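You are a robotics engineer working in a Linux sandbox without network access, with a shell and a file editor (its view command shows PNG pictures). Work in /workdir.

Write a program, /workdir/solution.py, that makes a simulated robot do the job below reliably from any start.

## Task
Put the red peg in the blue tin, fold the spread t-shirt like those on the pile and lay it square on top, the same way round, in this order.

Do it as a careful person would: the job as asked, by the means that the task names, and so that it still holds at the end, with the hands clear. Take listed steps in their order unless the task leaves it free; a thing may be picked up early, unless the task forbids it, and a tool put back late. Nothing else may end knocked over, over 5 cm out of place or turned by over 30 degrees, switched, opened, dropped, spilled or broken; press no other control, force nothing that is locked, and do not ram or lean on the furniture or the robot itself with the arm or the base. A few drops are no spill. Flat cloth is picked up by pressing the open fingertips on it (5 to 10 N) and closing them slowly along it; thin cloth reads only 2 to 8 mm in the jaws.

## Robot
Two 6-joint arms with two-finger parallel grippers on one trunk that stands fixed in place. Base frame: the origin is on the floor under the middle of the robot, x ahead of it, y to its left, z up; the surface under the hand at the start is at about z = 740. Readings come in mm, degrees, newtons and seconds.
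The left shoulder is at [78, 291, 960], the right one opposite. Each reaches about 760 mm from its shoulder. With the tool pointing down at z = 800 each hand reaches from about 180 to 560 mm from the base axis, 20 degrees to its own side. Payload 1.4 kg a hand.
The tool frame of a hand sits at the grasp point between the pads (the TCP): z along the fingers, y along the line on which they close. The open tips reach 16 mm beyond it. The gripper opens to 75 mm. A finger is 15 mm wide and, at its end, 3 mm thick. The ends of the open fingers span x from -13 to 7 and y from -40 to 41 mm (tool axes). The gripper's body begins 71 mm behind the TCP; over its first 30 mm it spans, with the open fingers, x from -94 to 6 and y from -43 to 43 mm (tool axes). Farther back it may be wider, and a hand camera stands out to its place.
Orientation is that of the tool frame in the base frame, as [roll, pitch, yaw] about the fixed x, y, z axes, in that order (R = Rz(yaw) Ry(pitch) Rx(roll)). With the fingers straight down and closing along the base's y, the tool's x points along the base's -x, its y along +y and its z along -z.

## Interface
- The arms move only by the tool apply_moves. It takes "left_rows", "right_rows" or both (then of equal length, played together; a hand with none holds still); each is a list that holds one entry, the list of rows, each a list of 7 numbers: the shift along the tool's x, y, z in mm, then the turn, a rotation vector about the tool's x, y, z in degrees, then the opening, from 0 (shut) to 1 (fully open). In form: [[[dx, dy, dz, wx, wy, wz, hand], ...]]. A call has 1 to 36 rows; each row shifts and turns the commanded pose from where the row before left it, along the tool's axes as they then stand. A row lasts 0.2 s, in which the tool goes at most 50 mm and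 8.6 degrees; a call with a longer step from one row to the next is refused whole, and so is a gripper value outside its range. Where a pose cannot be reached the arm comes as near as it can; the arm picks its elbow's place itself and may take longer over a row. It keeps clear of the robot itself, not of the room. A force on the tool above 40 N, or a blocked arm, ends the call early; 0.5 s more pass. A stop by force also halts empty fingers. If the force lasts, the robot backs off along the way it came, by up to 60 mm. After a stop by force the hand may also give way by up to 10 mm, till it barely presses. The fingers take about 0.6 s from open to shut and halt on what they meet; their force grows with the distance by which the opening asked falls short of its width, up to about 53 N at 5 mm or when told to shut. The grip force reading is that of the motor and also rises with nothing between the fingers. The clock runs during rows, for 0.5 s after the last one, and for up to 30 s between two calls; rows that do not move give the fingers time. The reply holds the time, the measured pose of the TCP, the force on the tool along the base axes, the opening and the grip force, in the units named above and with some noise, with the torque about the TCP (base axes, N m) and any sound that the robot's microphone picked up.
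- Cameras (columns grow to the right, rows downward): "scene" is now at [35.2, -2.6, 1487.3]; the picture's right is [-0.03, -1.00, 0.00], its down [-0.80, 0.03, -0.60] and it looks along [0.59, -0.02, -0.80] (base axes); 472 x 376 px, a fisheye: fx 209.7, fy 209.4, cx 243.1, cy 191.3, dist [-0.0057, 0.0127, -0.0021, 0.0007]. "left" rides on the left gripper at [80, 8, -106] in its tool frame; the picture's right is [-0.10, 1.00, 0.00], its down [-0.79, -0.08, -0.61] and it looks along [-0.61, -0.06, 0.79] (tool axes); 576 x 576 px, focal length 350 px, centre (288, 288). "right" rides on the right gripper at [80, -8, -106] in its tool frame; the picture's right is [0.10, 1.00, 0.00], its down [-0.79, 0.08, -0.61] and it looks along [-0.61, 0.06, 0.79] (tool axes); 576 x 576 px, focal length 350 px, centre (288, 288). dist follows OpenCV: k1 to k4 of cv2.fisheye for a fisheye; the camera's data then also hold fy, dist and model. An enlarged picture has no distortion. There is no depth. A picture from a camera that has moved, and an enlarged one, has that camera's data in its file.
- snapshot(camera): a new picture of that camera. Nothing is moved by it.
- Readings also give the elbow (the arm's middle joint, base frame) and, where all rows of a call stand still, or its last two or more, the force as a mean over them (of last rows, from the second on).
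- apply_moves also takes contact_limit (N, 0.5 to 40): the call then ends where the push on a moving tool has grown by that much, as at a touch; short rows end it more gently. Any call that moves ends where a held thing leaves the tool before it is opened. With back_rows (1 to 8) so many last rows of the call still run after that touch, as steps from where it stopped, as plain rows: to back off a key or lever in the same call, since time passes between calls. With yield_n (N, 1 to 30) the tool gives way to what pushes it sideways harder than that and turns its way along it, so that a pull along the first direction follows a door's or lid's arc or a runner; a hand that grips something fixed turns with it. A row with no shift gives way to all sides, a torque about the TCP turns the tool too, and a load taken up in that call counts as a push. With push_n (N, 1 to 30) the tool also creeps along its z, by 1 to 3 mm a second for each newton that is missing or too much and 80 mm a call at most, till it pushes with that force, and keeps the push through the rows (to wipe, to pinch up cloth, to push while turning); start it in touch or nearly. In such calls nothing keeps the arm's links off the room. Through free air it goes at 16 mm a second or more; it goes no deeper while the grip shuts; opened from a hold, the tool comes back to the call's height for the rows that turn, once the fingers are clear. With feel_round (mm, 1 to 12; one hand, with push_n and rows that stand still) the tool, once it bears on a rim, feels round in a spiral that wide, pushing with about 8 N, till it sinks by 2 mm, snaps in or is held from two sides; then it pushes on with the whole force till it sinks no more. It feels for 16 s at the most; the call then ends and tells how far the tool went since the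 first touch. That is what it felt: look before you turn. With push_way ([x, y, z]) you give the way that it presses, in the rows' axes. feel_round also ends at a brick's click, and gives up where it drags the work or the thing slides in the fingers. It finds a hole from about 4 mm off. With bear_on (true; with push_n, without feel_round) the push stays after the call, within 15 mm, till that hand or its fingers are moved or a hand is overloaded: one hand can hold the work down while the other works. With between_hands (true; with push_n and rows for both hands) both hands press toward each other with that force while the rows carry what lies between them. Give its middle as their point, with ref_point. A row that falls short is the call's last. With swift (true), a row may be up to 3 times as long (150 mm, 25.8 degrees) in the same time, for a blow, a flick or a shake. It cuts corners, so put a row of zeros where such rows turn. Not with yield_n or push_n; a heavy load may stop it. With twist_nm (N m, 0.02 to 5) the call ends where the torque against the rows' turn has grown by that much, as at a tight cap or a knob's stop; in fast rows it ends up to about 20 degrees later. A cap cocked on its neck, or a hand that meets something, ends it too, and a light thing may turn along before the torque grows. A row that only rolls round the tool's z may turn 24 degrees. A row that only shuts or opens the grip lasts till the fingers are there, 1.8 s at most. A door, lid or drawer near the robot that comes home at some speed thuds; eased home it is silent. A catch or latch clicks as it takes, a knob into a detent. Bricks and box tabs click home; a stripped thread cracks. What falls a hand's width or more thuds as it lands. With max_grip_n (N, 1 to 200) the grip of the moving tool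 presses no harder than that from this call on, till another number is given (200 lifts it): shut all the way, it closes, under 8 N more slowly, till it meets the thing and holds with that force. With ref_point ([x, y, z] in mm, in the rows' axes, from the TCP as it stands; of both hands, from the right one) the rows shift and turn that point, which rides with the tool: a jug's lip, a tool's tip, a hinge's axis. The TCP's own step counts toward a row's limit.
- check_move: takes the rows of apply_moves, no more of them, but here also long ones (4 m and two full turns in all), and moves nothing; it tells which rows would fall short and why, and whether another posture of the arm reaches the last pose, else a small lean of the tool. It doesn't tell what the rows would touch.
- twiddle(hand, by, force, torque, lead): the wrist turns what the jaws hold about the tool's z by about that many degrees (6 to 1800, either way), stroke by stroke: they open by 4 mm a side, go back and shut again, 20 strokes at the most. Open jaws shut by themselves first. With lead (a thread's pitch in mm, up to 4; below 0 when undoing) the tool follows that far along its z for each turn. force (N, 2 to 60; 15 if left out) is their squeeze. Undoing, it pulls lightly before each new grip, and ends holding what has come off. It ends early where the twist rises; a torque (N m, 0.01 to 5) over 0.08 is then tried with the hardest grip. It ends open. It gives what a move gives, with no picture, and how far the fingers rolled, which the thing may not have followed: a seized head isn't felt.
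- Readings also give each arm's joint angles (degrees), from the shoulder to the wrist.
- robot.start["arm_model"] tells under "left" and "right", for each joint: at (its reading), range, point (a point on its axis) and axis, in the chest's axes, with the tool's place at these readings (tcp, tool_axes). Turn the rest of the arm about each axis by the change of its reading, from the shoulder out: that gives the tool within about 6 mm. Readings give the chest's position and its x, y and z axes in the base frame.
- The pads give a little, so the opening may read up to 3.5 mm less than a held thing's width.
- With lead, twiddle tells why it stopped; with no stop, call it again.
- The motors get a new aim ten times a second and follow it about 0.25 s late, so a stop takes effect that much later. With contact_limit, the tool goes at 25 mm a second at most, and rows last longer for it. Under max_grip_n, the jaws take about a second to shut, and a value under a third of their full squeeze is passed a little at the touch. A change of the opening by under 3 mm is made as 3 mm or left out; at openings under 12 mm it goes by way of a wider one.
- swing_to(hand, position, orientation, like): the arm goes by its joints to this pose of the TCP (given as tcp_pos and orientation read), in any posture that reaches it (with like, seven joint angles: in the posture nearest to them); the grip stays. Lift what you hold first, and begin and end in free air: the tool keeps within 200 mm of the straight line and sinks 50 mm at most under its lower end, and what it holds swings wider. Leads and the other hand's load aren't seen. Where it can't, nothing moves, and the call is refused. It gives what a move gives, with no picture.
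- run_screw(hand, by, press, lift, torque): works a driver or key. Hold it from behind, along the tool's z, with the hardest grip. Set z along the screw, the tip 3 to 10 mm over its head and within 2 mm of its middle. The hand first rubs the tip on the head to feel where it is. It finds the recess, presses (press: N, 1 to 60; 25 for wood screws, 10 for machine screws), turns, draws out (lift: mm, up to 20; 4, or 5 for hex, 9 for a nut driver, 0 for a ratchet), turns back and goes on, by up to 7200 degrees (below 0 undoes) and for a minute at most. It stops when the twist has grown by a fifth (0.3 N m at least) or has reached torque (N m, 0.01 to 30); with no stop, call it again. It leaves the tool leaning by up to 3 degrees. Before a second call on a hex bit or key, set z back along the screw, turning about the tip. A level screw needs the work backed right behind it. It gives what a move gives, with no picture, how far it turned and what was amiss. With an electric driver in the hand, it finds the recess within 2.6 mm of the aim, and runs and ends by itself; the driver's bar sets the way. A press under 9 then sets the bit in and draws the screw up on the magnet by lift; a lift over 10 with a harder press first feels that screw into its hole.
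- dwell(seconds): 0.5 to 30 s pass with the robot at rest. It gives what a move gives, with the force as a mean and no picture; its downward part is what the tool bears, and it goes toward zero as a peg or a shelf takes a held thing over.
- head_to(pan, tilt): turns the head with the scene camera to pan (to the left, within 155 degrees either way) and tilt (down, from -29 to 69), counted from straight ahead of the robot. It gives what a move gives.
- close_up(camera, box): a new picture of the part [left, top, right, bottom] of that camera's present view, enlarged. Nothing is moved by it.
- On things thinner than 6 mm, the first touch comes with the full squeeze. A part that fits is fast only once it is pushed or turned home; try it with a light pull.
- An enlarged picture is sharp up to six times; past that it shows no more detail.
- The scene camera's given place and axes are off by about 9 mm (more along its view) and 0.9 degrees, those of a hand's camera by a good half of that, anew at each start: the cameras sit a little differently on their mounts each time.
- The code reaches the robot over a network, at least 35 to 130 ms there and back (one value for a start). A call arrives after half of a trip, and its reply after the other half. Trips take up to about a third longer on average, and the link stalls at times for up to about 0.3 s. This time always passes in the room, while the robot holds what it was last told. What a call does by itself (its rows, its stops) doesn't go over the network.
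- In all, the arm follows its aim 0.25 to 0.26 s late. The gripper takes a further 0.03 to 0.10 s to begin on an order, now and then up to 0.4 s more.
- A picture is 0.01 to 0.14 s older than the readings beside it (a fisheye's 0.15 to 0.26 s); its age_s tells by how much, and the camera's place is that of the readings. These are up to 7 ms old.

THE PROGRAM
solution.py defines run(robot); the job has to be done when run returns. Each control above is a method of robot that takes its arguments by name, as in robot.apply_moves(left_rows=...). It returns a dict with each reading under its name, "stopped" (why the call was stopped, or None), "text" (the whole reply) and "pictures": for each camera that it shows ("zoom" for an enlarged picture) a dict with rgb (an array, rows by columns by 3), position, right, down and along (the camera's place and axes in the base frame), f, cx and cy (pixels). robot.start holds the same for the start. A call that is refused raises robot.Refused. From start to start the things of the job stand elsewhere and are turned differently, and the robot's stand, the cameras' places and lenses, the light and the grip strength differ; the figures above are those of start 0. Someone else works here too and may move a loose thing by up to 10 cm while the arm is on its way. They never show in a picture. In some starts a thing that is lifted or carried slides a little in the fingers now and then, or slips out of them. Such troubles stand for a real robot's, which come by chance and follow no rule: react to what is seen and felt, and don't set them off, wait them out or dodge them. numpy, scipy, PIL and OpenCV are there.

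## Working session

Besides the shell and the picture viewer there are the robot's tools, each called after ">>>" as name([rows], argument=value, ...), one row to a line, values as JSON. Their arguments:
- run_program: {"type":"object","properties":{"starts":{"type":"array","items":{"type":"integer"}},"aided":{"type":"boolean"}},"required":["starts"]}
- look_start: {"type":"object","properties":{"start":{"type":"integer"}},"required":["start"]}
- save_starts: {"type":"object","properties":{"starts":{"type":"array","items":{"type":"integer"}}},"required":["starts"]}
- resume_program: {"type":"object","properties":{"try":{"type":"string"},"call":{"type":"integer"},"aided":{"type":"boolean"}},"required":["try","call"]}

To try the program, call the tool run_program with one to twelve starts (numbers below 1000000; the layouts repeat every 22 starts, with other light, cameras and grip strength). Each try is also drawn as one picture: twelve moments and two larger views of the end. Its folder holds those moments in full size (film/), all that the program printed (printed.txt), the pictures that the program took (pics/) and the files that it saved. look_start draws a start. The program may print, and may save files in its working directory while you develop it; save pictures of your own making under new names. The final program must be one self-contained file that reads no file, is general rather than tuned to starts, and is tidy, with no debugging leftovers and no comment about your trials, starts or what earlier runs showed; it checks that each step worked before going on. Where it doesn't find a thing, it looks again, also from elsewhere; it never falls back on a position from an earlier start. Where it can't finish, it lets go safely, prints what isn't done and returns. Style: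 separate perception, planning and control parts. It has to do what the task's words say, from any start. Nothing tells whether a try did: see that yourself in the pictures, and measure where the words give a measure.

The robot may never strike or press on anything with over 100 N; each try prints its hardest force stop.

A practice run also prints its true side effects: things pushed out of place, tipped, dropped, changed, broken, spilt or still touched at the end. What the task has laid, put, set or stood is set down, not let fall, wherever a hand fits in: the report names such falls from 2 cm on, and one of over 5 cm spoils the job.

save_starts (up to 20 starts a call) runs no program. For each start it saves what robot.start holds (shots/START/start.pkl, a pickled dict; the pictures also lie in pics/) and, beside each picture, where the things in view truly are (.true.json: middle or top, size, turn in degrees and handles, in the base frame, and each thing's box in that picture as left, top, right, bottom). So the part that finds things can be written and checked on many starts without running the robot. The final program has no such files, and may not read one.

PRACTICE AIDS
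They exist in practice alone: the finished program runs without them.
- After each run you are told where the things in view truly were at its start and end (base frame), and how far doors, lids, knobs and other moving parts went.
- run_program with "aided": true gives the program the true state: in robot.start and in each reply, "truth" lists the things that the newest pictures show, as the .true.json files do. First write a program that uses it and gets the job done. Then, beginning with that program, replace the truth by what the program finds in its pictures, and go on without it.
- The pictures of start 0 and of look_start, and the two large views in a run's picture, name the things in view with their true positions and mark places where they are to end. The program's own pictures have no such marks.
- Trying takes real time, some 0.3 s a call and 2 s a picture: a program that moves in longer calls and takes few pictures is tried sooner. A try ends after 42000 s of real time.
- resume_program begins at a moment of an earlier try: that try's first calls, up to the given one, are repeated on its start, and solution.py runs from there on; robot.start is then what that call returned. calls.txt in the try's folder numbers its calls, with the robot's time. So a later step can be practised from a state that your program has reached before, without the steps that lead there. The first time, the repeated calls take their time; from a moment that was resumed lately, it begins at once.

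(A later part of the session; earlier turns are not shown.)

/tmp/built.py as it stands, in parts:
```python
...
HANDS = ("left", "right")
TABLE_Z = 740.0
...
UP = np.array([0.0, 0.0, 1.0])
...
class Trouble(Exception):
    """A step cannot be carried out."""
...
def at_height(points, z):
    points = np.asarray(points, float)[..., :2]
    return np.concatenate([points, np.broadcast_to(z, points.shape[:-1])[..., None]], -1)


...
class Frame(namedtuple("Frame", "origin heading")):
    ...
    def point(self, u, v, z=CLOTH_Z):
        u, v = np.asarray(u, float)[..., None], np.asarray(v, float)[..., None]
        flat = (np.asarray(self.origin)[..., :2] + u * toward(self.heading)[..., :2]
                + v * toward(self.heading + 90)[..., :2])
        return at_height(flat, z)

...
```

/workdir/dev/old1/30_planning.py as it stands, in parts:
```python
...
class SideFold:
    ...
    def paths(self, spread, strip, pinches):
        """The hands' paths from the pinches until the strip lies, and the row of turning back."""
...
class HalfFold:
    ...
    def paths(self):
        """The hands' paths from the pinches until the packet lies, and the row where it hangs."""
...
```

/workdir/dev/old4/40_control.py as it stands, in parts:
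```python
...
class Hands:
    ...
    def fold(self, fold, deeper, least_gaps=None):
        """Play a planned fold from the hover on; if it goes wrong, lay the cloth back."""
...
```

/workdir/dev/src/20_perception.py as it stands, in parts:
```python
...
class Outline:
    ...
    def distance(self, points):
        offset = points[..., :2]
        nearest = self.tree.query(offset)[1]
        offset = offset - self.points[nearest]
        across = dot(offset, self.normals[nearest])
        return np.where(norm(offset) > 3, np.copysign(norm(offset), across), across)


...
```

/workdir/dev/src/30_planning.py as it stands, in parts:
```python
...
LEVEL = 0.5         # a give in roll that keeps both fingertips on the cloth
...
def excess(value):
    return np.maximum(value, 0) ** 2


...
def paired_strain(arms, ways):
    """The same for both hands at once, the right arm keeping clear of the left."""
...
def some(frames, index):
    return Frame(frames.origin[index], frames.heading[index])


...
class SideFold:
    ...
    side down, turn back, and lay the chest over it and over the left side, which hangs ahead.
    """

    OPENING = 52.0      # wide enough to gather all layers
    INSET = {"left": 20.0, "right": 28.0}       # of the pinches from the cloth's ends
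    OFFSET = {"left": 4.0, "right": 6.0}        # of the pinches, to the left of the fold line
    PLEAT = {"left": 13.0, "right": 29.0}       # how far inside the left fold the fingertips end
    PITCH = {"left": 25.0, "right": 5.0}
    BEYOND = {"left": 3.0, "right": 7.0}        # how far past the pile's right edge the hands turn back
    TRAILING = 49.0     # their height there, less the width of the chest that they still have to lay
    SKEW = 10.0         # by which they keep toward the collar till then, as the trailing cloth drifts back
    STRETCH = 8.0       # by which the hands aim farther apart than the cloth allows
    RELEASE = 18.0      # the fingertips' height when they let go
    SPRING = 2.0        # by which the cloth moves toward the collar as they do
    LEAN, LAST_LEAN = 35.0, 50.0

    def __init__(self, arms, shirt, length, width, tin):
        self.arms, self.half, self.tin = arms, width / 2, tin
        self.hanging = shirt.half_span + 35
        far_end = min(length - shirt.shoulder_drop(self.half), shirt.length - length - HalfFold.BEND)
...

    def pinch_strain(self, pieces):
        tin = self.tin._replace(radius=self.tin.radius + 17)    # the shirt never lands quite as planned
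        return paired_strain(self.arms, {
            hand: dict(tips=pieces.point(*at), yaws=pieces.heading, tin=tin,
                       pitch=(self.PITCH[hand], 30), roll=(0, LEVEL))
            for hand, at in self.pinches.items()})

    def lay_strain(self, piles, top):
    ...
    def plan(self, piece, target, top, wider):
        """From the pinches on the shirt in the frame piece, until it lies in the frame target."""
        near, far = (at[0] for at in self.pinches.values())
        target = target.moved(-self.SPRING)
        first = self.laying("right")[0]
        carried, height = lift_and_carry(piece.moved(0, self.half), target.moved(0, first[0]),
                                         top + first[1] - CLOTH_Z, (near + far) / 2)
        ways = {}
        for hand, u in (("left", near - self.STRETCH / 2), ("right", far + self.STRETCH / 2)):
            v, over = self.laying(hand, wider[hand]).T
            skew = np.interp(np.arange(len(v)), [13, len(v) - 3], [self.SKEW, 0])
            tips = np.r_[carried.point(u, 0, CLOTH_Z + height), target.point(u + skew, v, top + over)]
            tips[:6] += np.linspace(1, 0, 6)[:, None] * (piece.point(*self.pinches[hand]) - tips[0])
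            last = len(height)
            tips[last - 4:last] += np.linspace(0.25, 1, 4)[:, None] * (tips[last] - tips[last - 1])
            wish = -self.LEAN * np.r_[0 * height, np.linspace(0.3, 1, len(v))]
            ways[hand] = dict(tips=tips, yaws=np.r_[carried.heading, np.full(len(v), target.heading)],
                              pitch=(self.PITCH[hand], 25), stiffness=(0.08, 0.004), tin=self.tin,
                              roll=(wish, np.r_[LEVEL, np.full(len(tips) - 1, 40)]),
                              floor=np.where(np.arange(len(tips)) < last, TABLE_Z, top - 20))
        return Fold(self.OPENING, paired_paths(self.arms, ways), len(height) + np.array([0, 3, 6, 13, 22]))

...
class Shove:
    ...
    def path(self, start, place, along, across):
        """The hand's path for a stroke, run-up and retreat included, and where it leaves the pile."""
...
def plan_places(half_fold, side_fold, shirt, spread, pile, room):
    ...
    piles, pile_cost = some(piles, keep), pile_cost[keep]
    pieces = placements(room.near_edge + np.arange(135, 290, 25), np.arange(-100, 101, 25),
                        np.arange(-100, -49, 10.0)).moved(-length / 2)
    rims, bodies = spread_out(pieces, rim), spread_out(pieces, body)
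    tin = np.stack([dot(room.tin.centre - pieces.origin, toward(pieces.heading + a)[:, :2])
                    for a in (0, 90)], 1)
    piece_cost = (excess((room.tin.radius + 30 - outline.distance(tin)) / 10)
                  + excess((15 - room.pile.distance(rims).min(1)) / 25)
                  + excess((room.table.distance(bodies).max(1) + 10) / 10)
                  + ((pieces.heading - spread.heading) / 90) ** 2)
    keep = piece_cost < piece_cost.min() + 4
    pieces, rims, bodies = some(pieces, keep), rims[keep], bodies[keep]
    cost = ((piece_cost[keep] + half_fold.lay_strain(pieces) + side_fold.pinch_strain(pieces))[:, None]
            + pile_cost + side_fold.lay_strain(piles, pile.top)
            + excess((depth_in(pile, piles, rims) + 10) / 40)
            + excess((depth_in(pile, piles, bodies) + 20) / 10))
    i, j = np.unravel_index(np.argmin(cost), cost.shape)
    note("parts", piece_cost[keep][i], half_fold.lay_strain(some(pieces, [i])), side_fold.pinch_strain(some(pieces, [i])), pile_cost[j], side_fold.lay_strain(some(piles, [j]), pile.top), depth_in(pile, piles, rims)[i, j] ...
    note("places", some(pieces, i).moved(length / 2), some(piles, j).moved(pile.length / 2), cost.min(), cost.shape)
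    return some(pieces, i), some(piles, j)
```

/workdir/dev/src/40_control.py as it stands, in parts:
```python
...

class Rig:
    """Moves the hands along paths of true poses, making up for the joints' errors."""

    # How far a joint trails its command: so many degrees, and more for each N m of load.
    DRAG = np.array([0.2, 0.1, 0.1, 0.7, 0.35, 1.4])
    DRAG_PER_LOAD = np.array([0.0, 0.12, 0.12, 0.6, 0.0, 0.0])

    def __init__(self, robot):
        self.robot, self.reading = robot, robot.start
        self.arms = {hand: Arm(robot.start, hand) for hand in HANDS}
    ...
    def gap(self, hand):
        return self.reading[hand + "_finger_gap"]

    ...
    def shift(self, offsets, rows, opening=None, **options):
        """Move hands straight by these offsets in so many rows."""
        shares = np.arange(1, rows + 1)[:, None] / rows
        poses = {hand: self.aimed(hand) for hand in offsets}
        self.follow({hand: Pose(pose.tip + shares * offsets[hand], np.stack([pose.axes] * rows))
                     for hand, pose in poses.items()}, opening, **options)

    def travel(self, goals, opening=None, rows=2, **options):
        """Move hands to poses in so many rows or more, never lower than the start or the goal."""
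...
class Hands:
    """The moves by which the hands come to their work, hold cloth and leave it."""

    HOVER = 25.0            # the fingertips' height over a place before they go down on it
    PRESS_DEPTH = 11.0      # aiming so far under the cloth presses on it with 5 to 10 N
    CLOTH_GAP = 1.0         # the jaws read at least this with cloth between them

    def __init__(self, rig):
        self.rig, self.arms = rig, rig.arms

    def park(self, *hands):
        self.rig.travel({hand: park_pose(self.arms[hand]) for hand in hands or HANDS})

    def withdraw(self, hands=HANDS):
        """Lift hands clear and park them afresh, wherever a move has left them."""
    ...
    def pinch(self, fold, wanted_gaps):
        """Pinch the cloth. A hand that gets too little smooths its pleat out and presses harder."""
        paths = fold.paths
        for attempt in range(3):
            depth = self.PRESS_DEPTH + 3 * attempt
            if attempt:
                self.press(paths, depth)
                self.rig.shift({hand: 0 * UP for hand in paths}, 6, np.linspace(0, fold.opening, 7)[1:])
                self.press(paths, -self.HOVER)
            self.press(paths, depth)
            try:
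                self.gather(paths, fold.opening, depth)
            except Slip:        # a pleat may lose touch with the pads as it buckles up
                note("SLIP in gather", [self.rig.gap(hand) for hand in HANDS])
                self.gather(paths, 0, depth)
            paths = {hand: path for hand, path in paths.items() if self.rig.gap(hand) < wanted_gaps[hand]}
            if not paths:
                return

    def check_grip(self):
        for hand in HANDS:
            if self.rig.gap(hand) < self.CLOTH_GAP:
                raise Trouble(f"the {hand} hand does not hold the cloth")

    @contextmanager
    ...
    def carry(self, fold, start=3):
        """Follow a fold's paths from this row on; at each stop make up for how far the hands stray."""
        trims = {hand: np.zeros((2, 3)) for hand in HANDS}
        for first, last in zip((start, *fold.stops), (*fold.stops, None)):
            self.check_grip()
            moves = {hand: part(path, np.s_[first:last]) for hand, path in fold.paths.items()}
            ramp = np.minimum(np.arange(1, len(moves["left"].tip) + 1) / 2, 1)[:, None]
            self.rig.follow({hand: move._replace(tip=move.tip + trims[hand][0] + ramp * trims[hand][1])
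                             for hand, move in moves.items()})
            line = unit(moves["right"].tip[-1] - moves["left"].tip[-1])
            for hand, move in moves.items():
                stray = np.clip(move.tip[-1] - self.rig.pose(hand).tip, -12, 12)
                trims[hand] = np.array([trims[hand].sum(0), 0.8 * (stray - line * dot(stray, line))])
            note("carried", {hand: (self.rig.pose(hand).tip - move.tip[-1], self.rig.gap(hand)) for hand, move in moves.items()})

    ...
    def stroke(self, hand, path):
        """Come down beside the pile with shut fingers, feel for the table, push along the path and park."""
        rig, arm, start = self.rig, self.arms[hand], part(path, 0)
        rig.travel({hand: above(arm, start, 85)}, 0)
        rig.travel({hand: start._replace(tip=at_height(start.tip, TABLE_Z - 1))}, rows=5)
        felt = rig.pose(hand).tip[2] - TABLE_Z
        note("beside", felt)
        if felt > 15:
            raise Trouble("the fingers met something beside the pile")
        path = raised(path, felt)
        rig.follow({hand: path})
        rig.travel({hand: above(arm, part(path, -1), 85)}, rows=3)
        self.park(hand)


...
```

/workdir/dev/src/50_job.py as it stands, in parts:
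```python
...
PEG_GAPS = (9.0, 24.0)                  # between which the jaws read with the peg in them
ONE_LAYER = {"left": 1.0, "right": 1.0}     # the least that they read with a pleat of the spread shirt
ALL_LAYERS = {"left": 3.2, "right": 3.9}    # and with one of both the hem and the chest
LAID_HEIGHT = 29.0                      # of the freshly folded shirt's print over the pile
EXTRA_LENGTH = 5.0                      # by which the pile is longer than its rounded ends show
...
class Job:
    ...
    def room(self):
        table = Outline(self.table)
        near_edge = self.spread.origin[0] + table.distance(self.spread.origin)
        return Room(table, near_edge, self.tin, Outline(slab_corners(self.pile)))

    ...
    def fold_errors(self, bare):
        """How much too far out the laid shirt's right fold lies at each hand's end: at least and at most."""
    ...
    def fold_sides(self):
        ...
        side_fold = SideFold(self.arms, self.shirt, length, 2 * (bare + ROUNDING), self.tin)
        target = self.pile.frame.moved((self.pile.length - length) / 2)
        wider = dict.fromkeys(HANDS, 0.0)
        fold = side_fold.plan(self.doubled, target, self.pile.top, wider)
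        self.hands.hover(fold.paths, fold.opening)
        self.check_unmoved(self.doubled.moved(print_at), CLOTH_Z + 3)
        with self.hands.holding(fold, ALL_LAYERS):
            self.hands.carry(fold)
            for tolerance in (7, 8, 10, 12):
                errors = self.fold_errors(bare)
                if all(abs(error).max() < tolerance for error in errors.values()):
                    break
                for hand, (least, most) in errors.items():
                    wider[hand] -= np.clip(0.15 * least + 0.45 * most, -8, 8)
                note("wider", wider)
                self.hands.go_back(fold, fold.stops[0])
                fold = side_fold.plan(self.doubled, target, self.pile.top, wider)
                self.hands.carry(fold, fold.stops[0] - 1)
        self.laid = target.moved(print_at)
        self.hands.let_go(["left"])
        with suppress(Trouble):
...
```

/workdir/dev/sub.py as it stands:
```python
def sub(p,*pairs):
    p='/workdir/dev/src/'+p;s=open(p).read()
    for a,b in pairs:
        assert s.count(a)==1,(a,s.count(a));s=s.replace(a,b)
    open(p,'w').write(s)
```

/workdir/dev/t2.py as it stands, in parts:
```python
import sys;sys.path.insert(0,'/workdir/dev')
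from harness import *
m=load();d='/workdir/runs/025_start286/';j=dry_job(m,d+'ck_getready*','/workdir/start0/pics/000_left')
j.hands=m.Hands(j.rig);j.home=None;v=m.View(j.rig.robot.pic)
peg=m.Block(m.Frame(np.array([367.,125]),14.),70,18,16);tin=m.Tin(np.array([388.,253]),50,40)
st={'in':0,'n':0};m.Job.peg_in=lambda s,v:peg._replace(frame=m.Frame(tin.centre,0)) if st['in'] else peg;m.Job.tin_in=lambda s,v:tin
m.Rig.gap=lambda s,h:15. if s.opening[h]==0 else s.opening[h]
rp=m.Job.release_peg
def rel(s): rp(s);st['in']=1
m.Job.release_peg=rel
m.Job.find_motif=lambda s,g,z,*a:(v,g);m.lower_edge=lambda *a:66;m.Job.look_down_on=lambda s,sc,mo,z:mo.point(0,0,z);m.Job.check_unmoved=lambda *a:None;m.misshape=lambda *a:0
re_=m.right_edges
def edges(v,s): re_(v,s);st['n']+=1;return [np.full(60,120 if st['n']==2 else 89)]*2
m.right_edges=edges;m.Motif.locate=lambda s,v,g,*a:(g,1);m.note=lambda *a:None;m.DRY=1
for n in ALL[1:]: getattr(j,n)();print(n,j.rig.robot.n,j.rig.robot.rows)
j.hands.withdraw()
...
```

View /workdir/view/m.png

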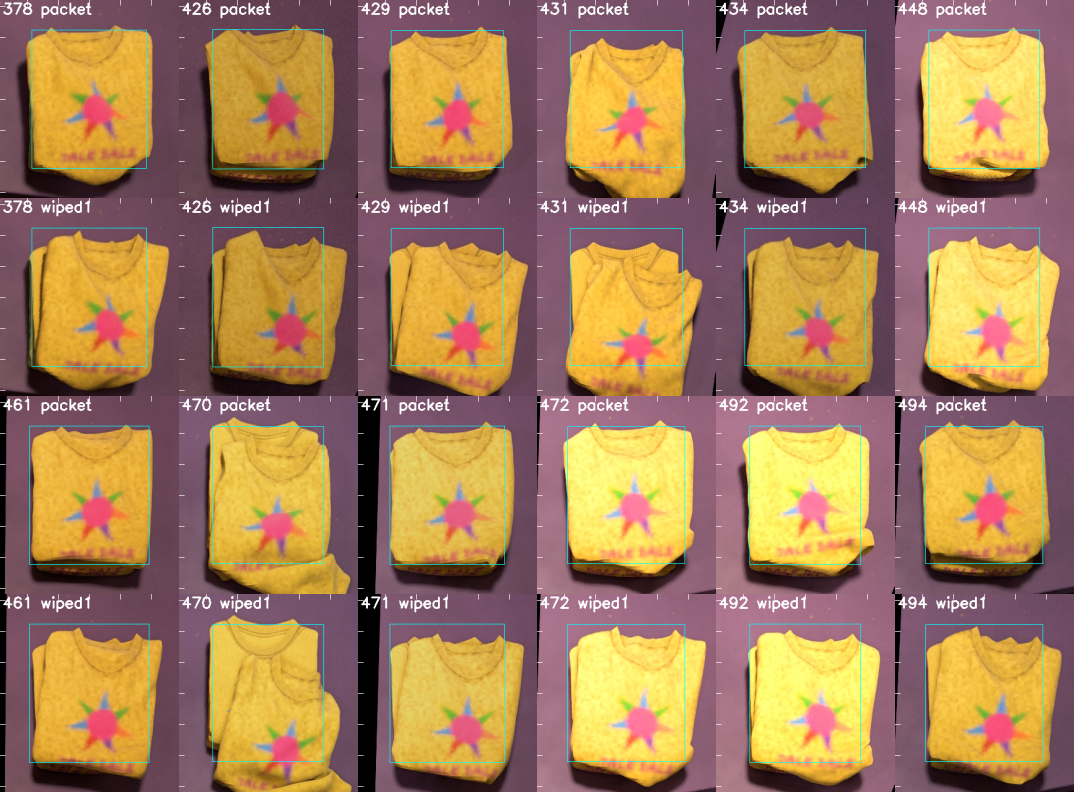

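```bash
cd /workdir; cp -r dev/src dev/old9; python3 - <<'E'
import sys; sys.path.insert(0,'dev')
from sub import sub
sub('30_planning.py',
('BEYOND = {"left": 3.0, "right": 7.0}        #','BEYOND = {"left": 1.0, "right": 9.0}        #'),
('''    SKEW = 10.0         # by which they keep toward the collar till then, as the trailing cloth drifts back
''','''    # (row, shift toward the collar) of the hands as they lay it: drawn aslant, its lower end trails straight
    SKEW = ((3, -20.0), (11, 10.0), (13, 10.0), (22, 0.0))
'''),
('skew = np.interp(np.arange(len(v)), [13, len(v) - 3], [self.SKEW, 0])','skew = np.interp(np.arange(len(v)), *zip(*self.SKEW))'),
('''    def pinch_strain(self, pieces):
        tin = self.tin._replace(radius=self.tin.radius + 17)    # the shirt never lands quite as planned
        return paired_strain(self.arms, {
            hand: dict(tips=pieces.point(*at), yaws=pieces.heading, tin=tin,
                       pitch=(self.PITCH[hand], 30), roll=(0, LEVEL))
            for hand, at in self.pinches.items()})
''','''    def pinch_strain(self, pieces, top):
        tin = self.tin._replace(radius=self.tin.radius + 17)    # the shirt never lands quite as planned
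        floors = {"left": TABLE_Z, "right": top - 20}           # the right hand leans over the pile
        return paired_strain(self.arms, {
            hand: dict(tips=pieces.point(u, v + 10), yaws=pieces.heading, tin=tin, floor=floors[hand],
                       pitch=(self.PITCH[hand], 30), roll=(0, LEVEL))
            for hand, (u, v) in self.pinches.items()})
'''),
('side_fold.pinch_strain(pieces))[:, None]','side_fold.pinch_strain(pieces, pile.top))[:, None]'),
('side_fold.pinch_strain(some(pieces, [i]))','side_fold.pinch_strain(some(pieces, [i]), pile.top)'),
('floor=np.where(np.arange(len(tips)) < last, TABLE_Z, top - 20))','floor=np.where(np.arange(len(tips)) < last * (hand == "left"), TABLE_Z, top - 20))'),
('excess((room.table.distance(bodies).max(1) + 10) / 10)','excess((room.table.distance(bodies).max(1) - 5) / 10)'),
)
sub('40_control.py',
('''        rig.travel({hand: start._replace(tip=at_height(start.tip, TABLE_Z - 1))}, rows=5)
''','''        rig.travel({hand: start._replace(tip=at_height(start.tip, TABLE_Z + 15))}, rows=4)
        rig.shift({hand: -16 * UP}, 4)
'''),
('''            paths = {hand: path for hand, path in paths.items() if self.rig.gap(hand) < wanted_gaps[hand]}
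            if not paths:
                return

    def check_grip(self):
        for hand in HANDS:
            if self.rig.gap(hand) < self.CLOTH_GAP:
                raise Trouble(f"the {hand} hand does not hold the cloth")
''','''            paths = {hand: fold.paths[hand] for hand in self.lacking(wanted_gaps) if hand in paths}
            if not paths:
                return
        raise Trouble("the fingers do not get enough of the cloth")

    def lacking(self, wanted_gaps):
        """The hands whose jaws read less than they should."""
        return [hand for hand in HANDS if self.rig.gap(hand) < wanted_gaps[hand]]
'''),
('''            self.check_grip()
''','''            if self.lacking(ONE_LAYER):
                raise Trouble("the cloth has left the fingers")
'''),
('''    CLOTH_GAP = 1.0         # the jaws read at least this with cloth between them
''',''),
('''class Rig:
''','''# The least that the jaws read with a pleat of the spread shirt, and with one of both hem and chest.
ONE_LAYER = {"left": 1.0, "right": 1.0}
ALL_LAYERS = {"left": 3.2, "right": 3.9}


class Rig:
'''))
sub('50_job.py',
('''ONE_LAYER = {"left": 1.0, "right": 1.0}     # the least that they read with a pleat of the spread shirt
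ALL_LAYERS = {"left": 3.2, "right": 3.9}    # and with one of both the hem and the chest
''',''),
('''            for tolerance in (7, 8, 10, 12):
                errors = self.fold_errors(bare)
                if all(abs(error).max() < tolerance for error in errors.values()):
                    break
''','''            for tolerance in (8, 10, 13):
                errors = self.fold_errors(bare)
                if self.hands.lacking(ALL_LAYERS):      # lifted again, the hem may slide out
                    tolerance = 16
                if all(abs(error).max() < tolerance for error in errors.values()):
                    break
'''))
E
time python3 dev/t7.py
```

```text
 0 440 piece [440   0]  -90 pile [ 390 -250] -15 cost  4.4 over -34 pitch L[35,37,25] R[-10,15,15] tin [43,29] margins [12,12,6,7] t7 |1 1 0 1 2 -23 -23
 1 419 piece [435 -50]  -90 pile [ 405 -300]  -5 cost  5.3 over -44 pitch L[35,34,30] R[-10,25,35] tin [6,8] margins [10,11,10,8] t5 |1 1 0 1 3 -34 -34
 2 420 piece [452   0]  -90 pile [ 462 -250] -15 cost  5.2 over -40 pitch L[30,42,35] R[-10,20,18] tin [12,20] margins [10,11,9,6] t5 |1 0 1 1 2 -22 -22
 3 443 piece [448   0]  -90 pile [ 388 -250] -15 cost  4.3 over -94 pitch L[35,35,25] R[-10,15,15] tin [62,30] margins [12,9,5,6] t7 |1 0 0 1 2 -18 -19
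 4 378 piece [443 -50]  -90 pile [ 423 -300]  -5 cost  5.3 over   6 pitch L[35,35,35] R[-5,25,28] tin [8,10] margins [8,11,10,8] t5 |1 1 0 1 2 -40 -40
 5 379 piece [441   0]  -90 pile [ 451 -250] -15 cost  5.1 over -46 pitch L[35,40,35] R[-10,15,15] tin [39,30] margins [12,10,9,8] t6 |1 1 0 1 2 -19 -19
 6 380 piece [437   0]  -90 pile [ 387 -250] -15 cost  4.0 over -39 pitch L[30,35,25] R[-10,15,15] tin [82,113] margins [11,12,6,8] t7 |1 0 0 0 2 -26 -26
 7 447 piece [430   0]  -90 pile [ 395 -250] -15 cost  4.4 over -69 pitch L[35,35,25] R[-10,10,10] tin [93,105] margins [9,8,5,8] t7 |1 1 0 1 2 -21 -21
 8 492 piece [443 -25]  -90 pile [ 443 -275]   5 cost  5.5 over   5 pitch L[35,35,30] R[-5,30,28] tin [13,8] margins [12,11,5,8] t6 |1 1 0 1 2 -41 -41
 9 471 piece [434   0]  -90 pile [ 384 -250] -15 cost  4.3 over -37 pitch L[30,37,25] R[-10,15,15] tin [69,112] margins [10,13,7,7] t7 |1 1 0 0 2 -18 -18
10 494 piece [435   0]  -90 pile [ 435 -250] -15 cost  5.2 over  10 pitch L[30,41,35] R[-10,15,13] tin [10,16] margins [13,12,5,7] t6 |1 1 0 1 2 -17 -17
11 429 piece [441 -75]  -90 pile [ 421 -300]  -5 cost  7.9 over   5 pitch L[35,35,25] R[-5,25,28] tin [8,6] margins [6,11,4,7] t5 |1 1 2 1 2 -18 -18
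12 408 piece [447 -50]  -90 pile [ 477 -300] -15 cost  6.3 over -45 pitch L[35,42,35] R[-5,20,20] tin [12,9] margins [11,9,6,5] t3 |1 1 0 1 3 -18 -18
13 431 piece [446   0]  -90 pile [ 456 -250] -15 cost  4.8 over -45 pitch L[30,40,35] R[-10,15,15] tin [47,18] margins [13,11,8,7] t6 |1 0 0 1 2 -22 -22
14 410 piece [437 -50]  -90 pile [ 417 -300] -15 cost  6.1 over  14 pitch L[35,35,30] R[-5,25,25] tin [6,9] margins [7,12,7,5] t6 |2 1 0 1 2 -18 -18
15 345 piece [442 -50]  -90 pile [ 442 -300]  -5 cost  5.5 over   7 pitch L[35,32,30] R[-10,25,23] tin [10,6] margins [9,11,5,6] t5 |1 1 0 1 3 -35 -35
16 434 piece [436 -50]  -90 pile [ 406 -300]  -5 cost  5.6 over -43 pitch L[30,35,25] R[-10,25,30] tin [10,18] margins [8,11,9,8] t5 |1 1 0 1 3 -35 -35
17 369 piece [442 -75]  -90 pile [ 442 -325] -15 cost  7.5 over  15 pitch L[35,40,35] R[-5,25,23] tin [11,7] margins [3,10,8,5] t5 |2 1 1 1 3 -16 -16
18 392 piece [435 -50]  -90 pile [ 455 -275]   5 cost  5.7 over  10 pitch L[35,35,30] R[-5,30,27] tin [87,98] margins [10,11,7,9] t6 |1 1 0 1 3 -16 -16
19 437 piece [433 -25]  -90 pile [ 413 -275] -15 cost  5.3 over   5 pitch L[35,40,30] R[-10,15,13] tin [11,7] margins [8,12,9,7] t6 |1 1 0 1 2 -16 -16
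20 350 piece [444  25]  -90 pile [ 414 -225] -15 cost  4.5 over -44 pitch L[30,38,30] R[-15,10,10] tin [54,91] margins [10,11,6,7] t7 |1 1 1 1 2 -17 -17
21 461 piece [438 -25]  -90 pile [ 388 -275] -15 cost  5.2 over -44 pitch L[30,35,25] R[-10,15,15] tin [7,15] margins [9,11,5,8] t5 |1 1 0 1 2 -21 -21
real	1m27.774s
user	2m28.896s
sys	0m8.209s
```

```bash
cd /workdir; ls; ls dev dev/src; wc -l dev/src/*; python3 dev/t2.py 2>&1 | tail -30
```

```text
dev
pics
runs
shots
solution.py
start0
view
dev:
__pycache__
build.py
built_v1.py
cal1.pkl
cal1.py
cal2.pkl
cal2.py
cal3.pkl
cal3.py
cal4.pkl
dry.py
endview.py
exp38.py
fake.py
fitpush.py
harness.py
lib.py
mont.py
motif_test.py
old1
old2
old3
old4
old5
old6
old7
old8
old9
press.py
relay.py
rep.py
rep2.py
rep3.py
rep4.py
rep5.py
rep6.py
rep7.py
show.py
src
sub.py
t1.py
t10.py
t11.py
t2.py
t3.py
t4.py
t5.py
t6.py
t7.py
t8.py
t9.py
wrapper_solution.py

dev/src:
10_base.py
20_perception.py
30_planning.py
40_control.py
50_job.py
  233 dev/src/10_base.py
  428 dev/src/20_perception.py
  525 dev/src/30_planning.py
  358 dev/src/40_control.py
  389 dev/src/50_job.py
 1933 total
peg_to_tin 24 51
fold_half 36 182
fetch_pile 54 321
fold_sides 98 663
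smooth_laid 112 751
check_laid 113 751
return_pile 131 904
{'left': (20.0, 98.5), 'right': (168.62519270370996, 100.5)} [array([121.5, 375.1, -87.5, 197. , -79.5, 169. ,  81.5,  18. ]), array([113.5, 357.9, -95.5, 179.8, -87.5, 151.8,  64.3,  18. ])]
```

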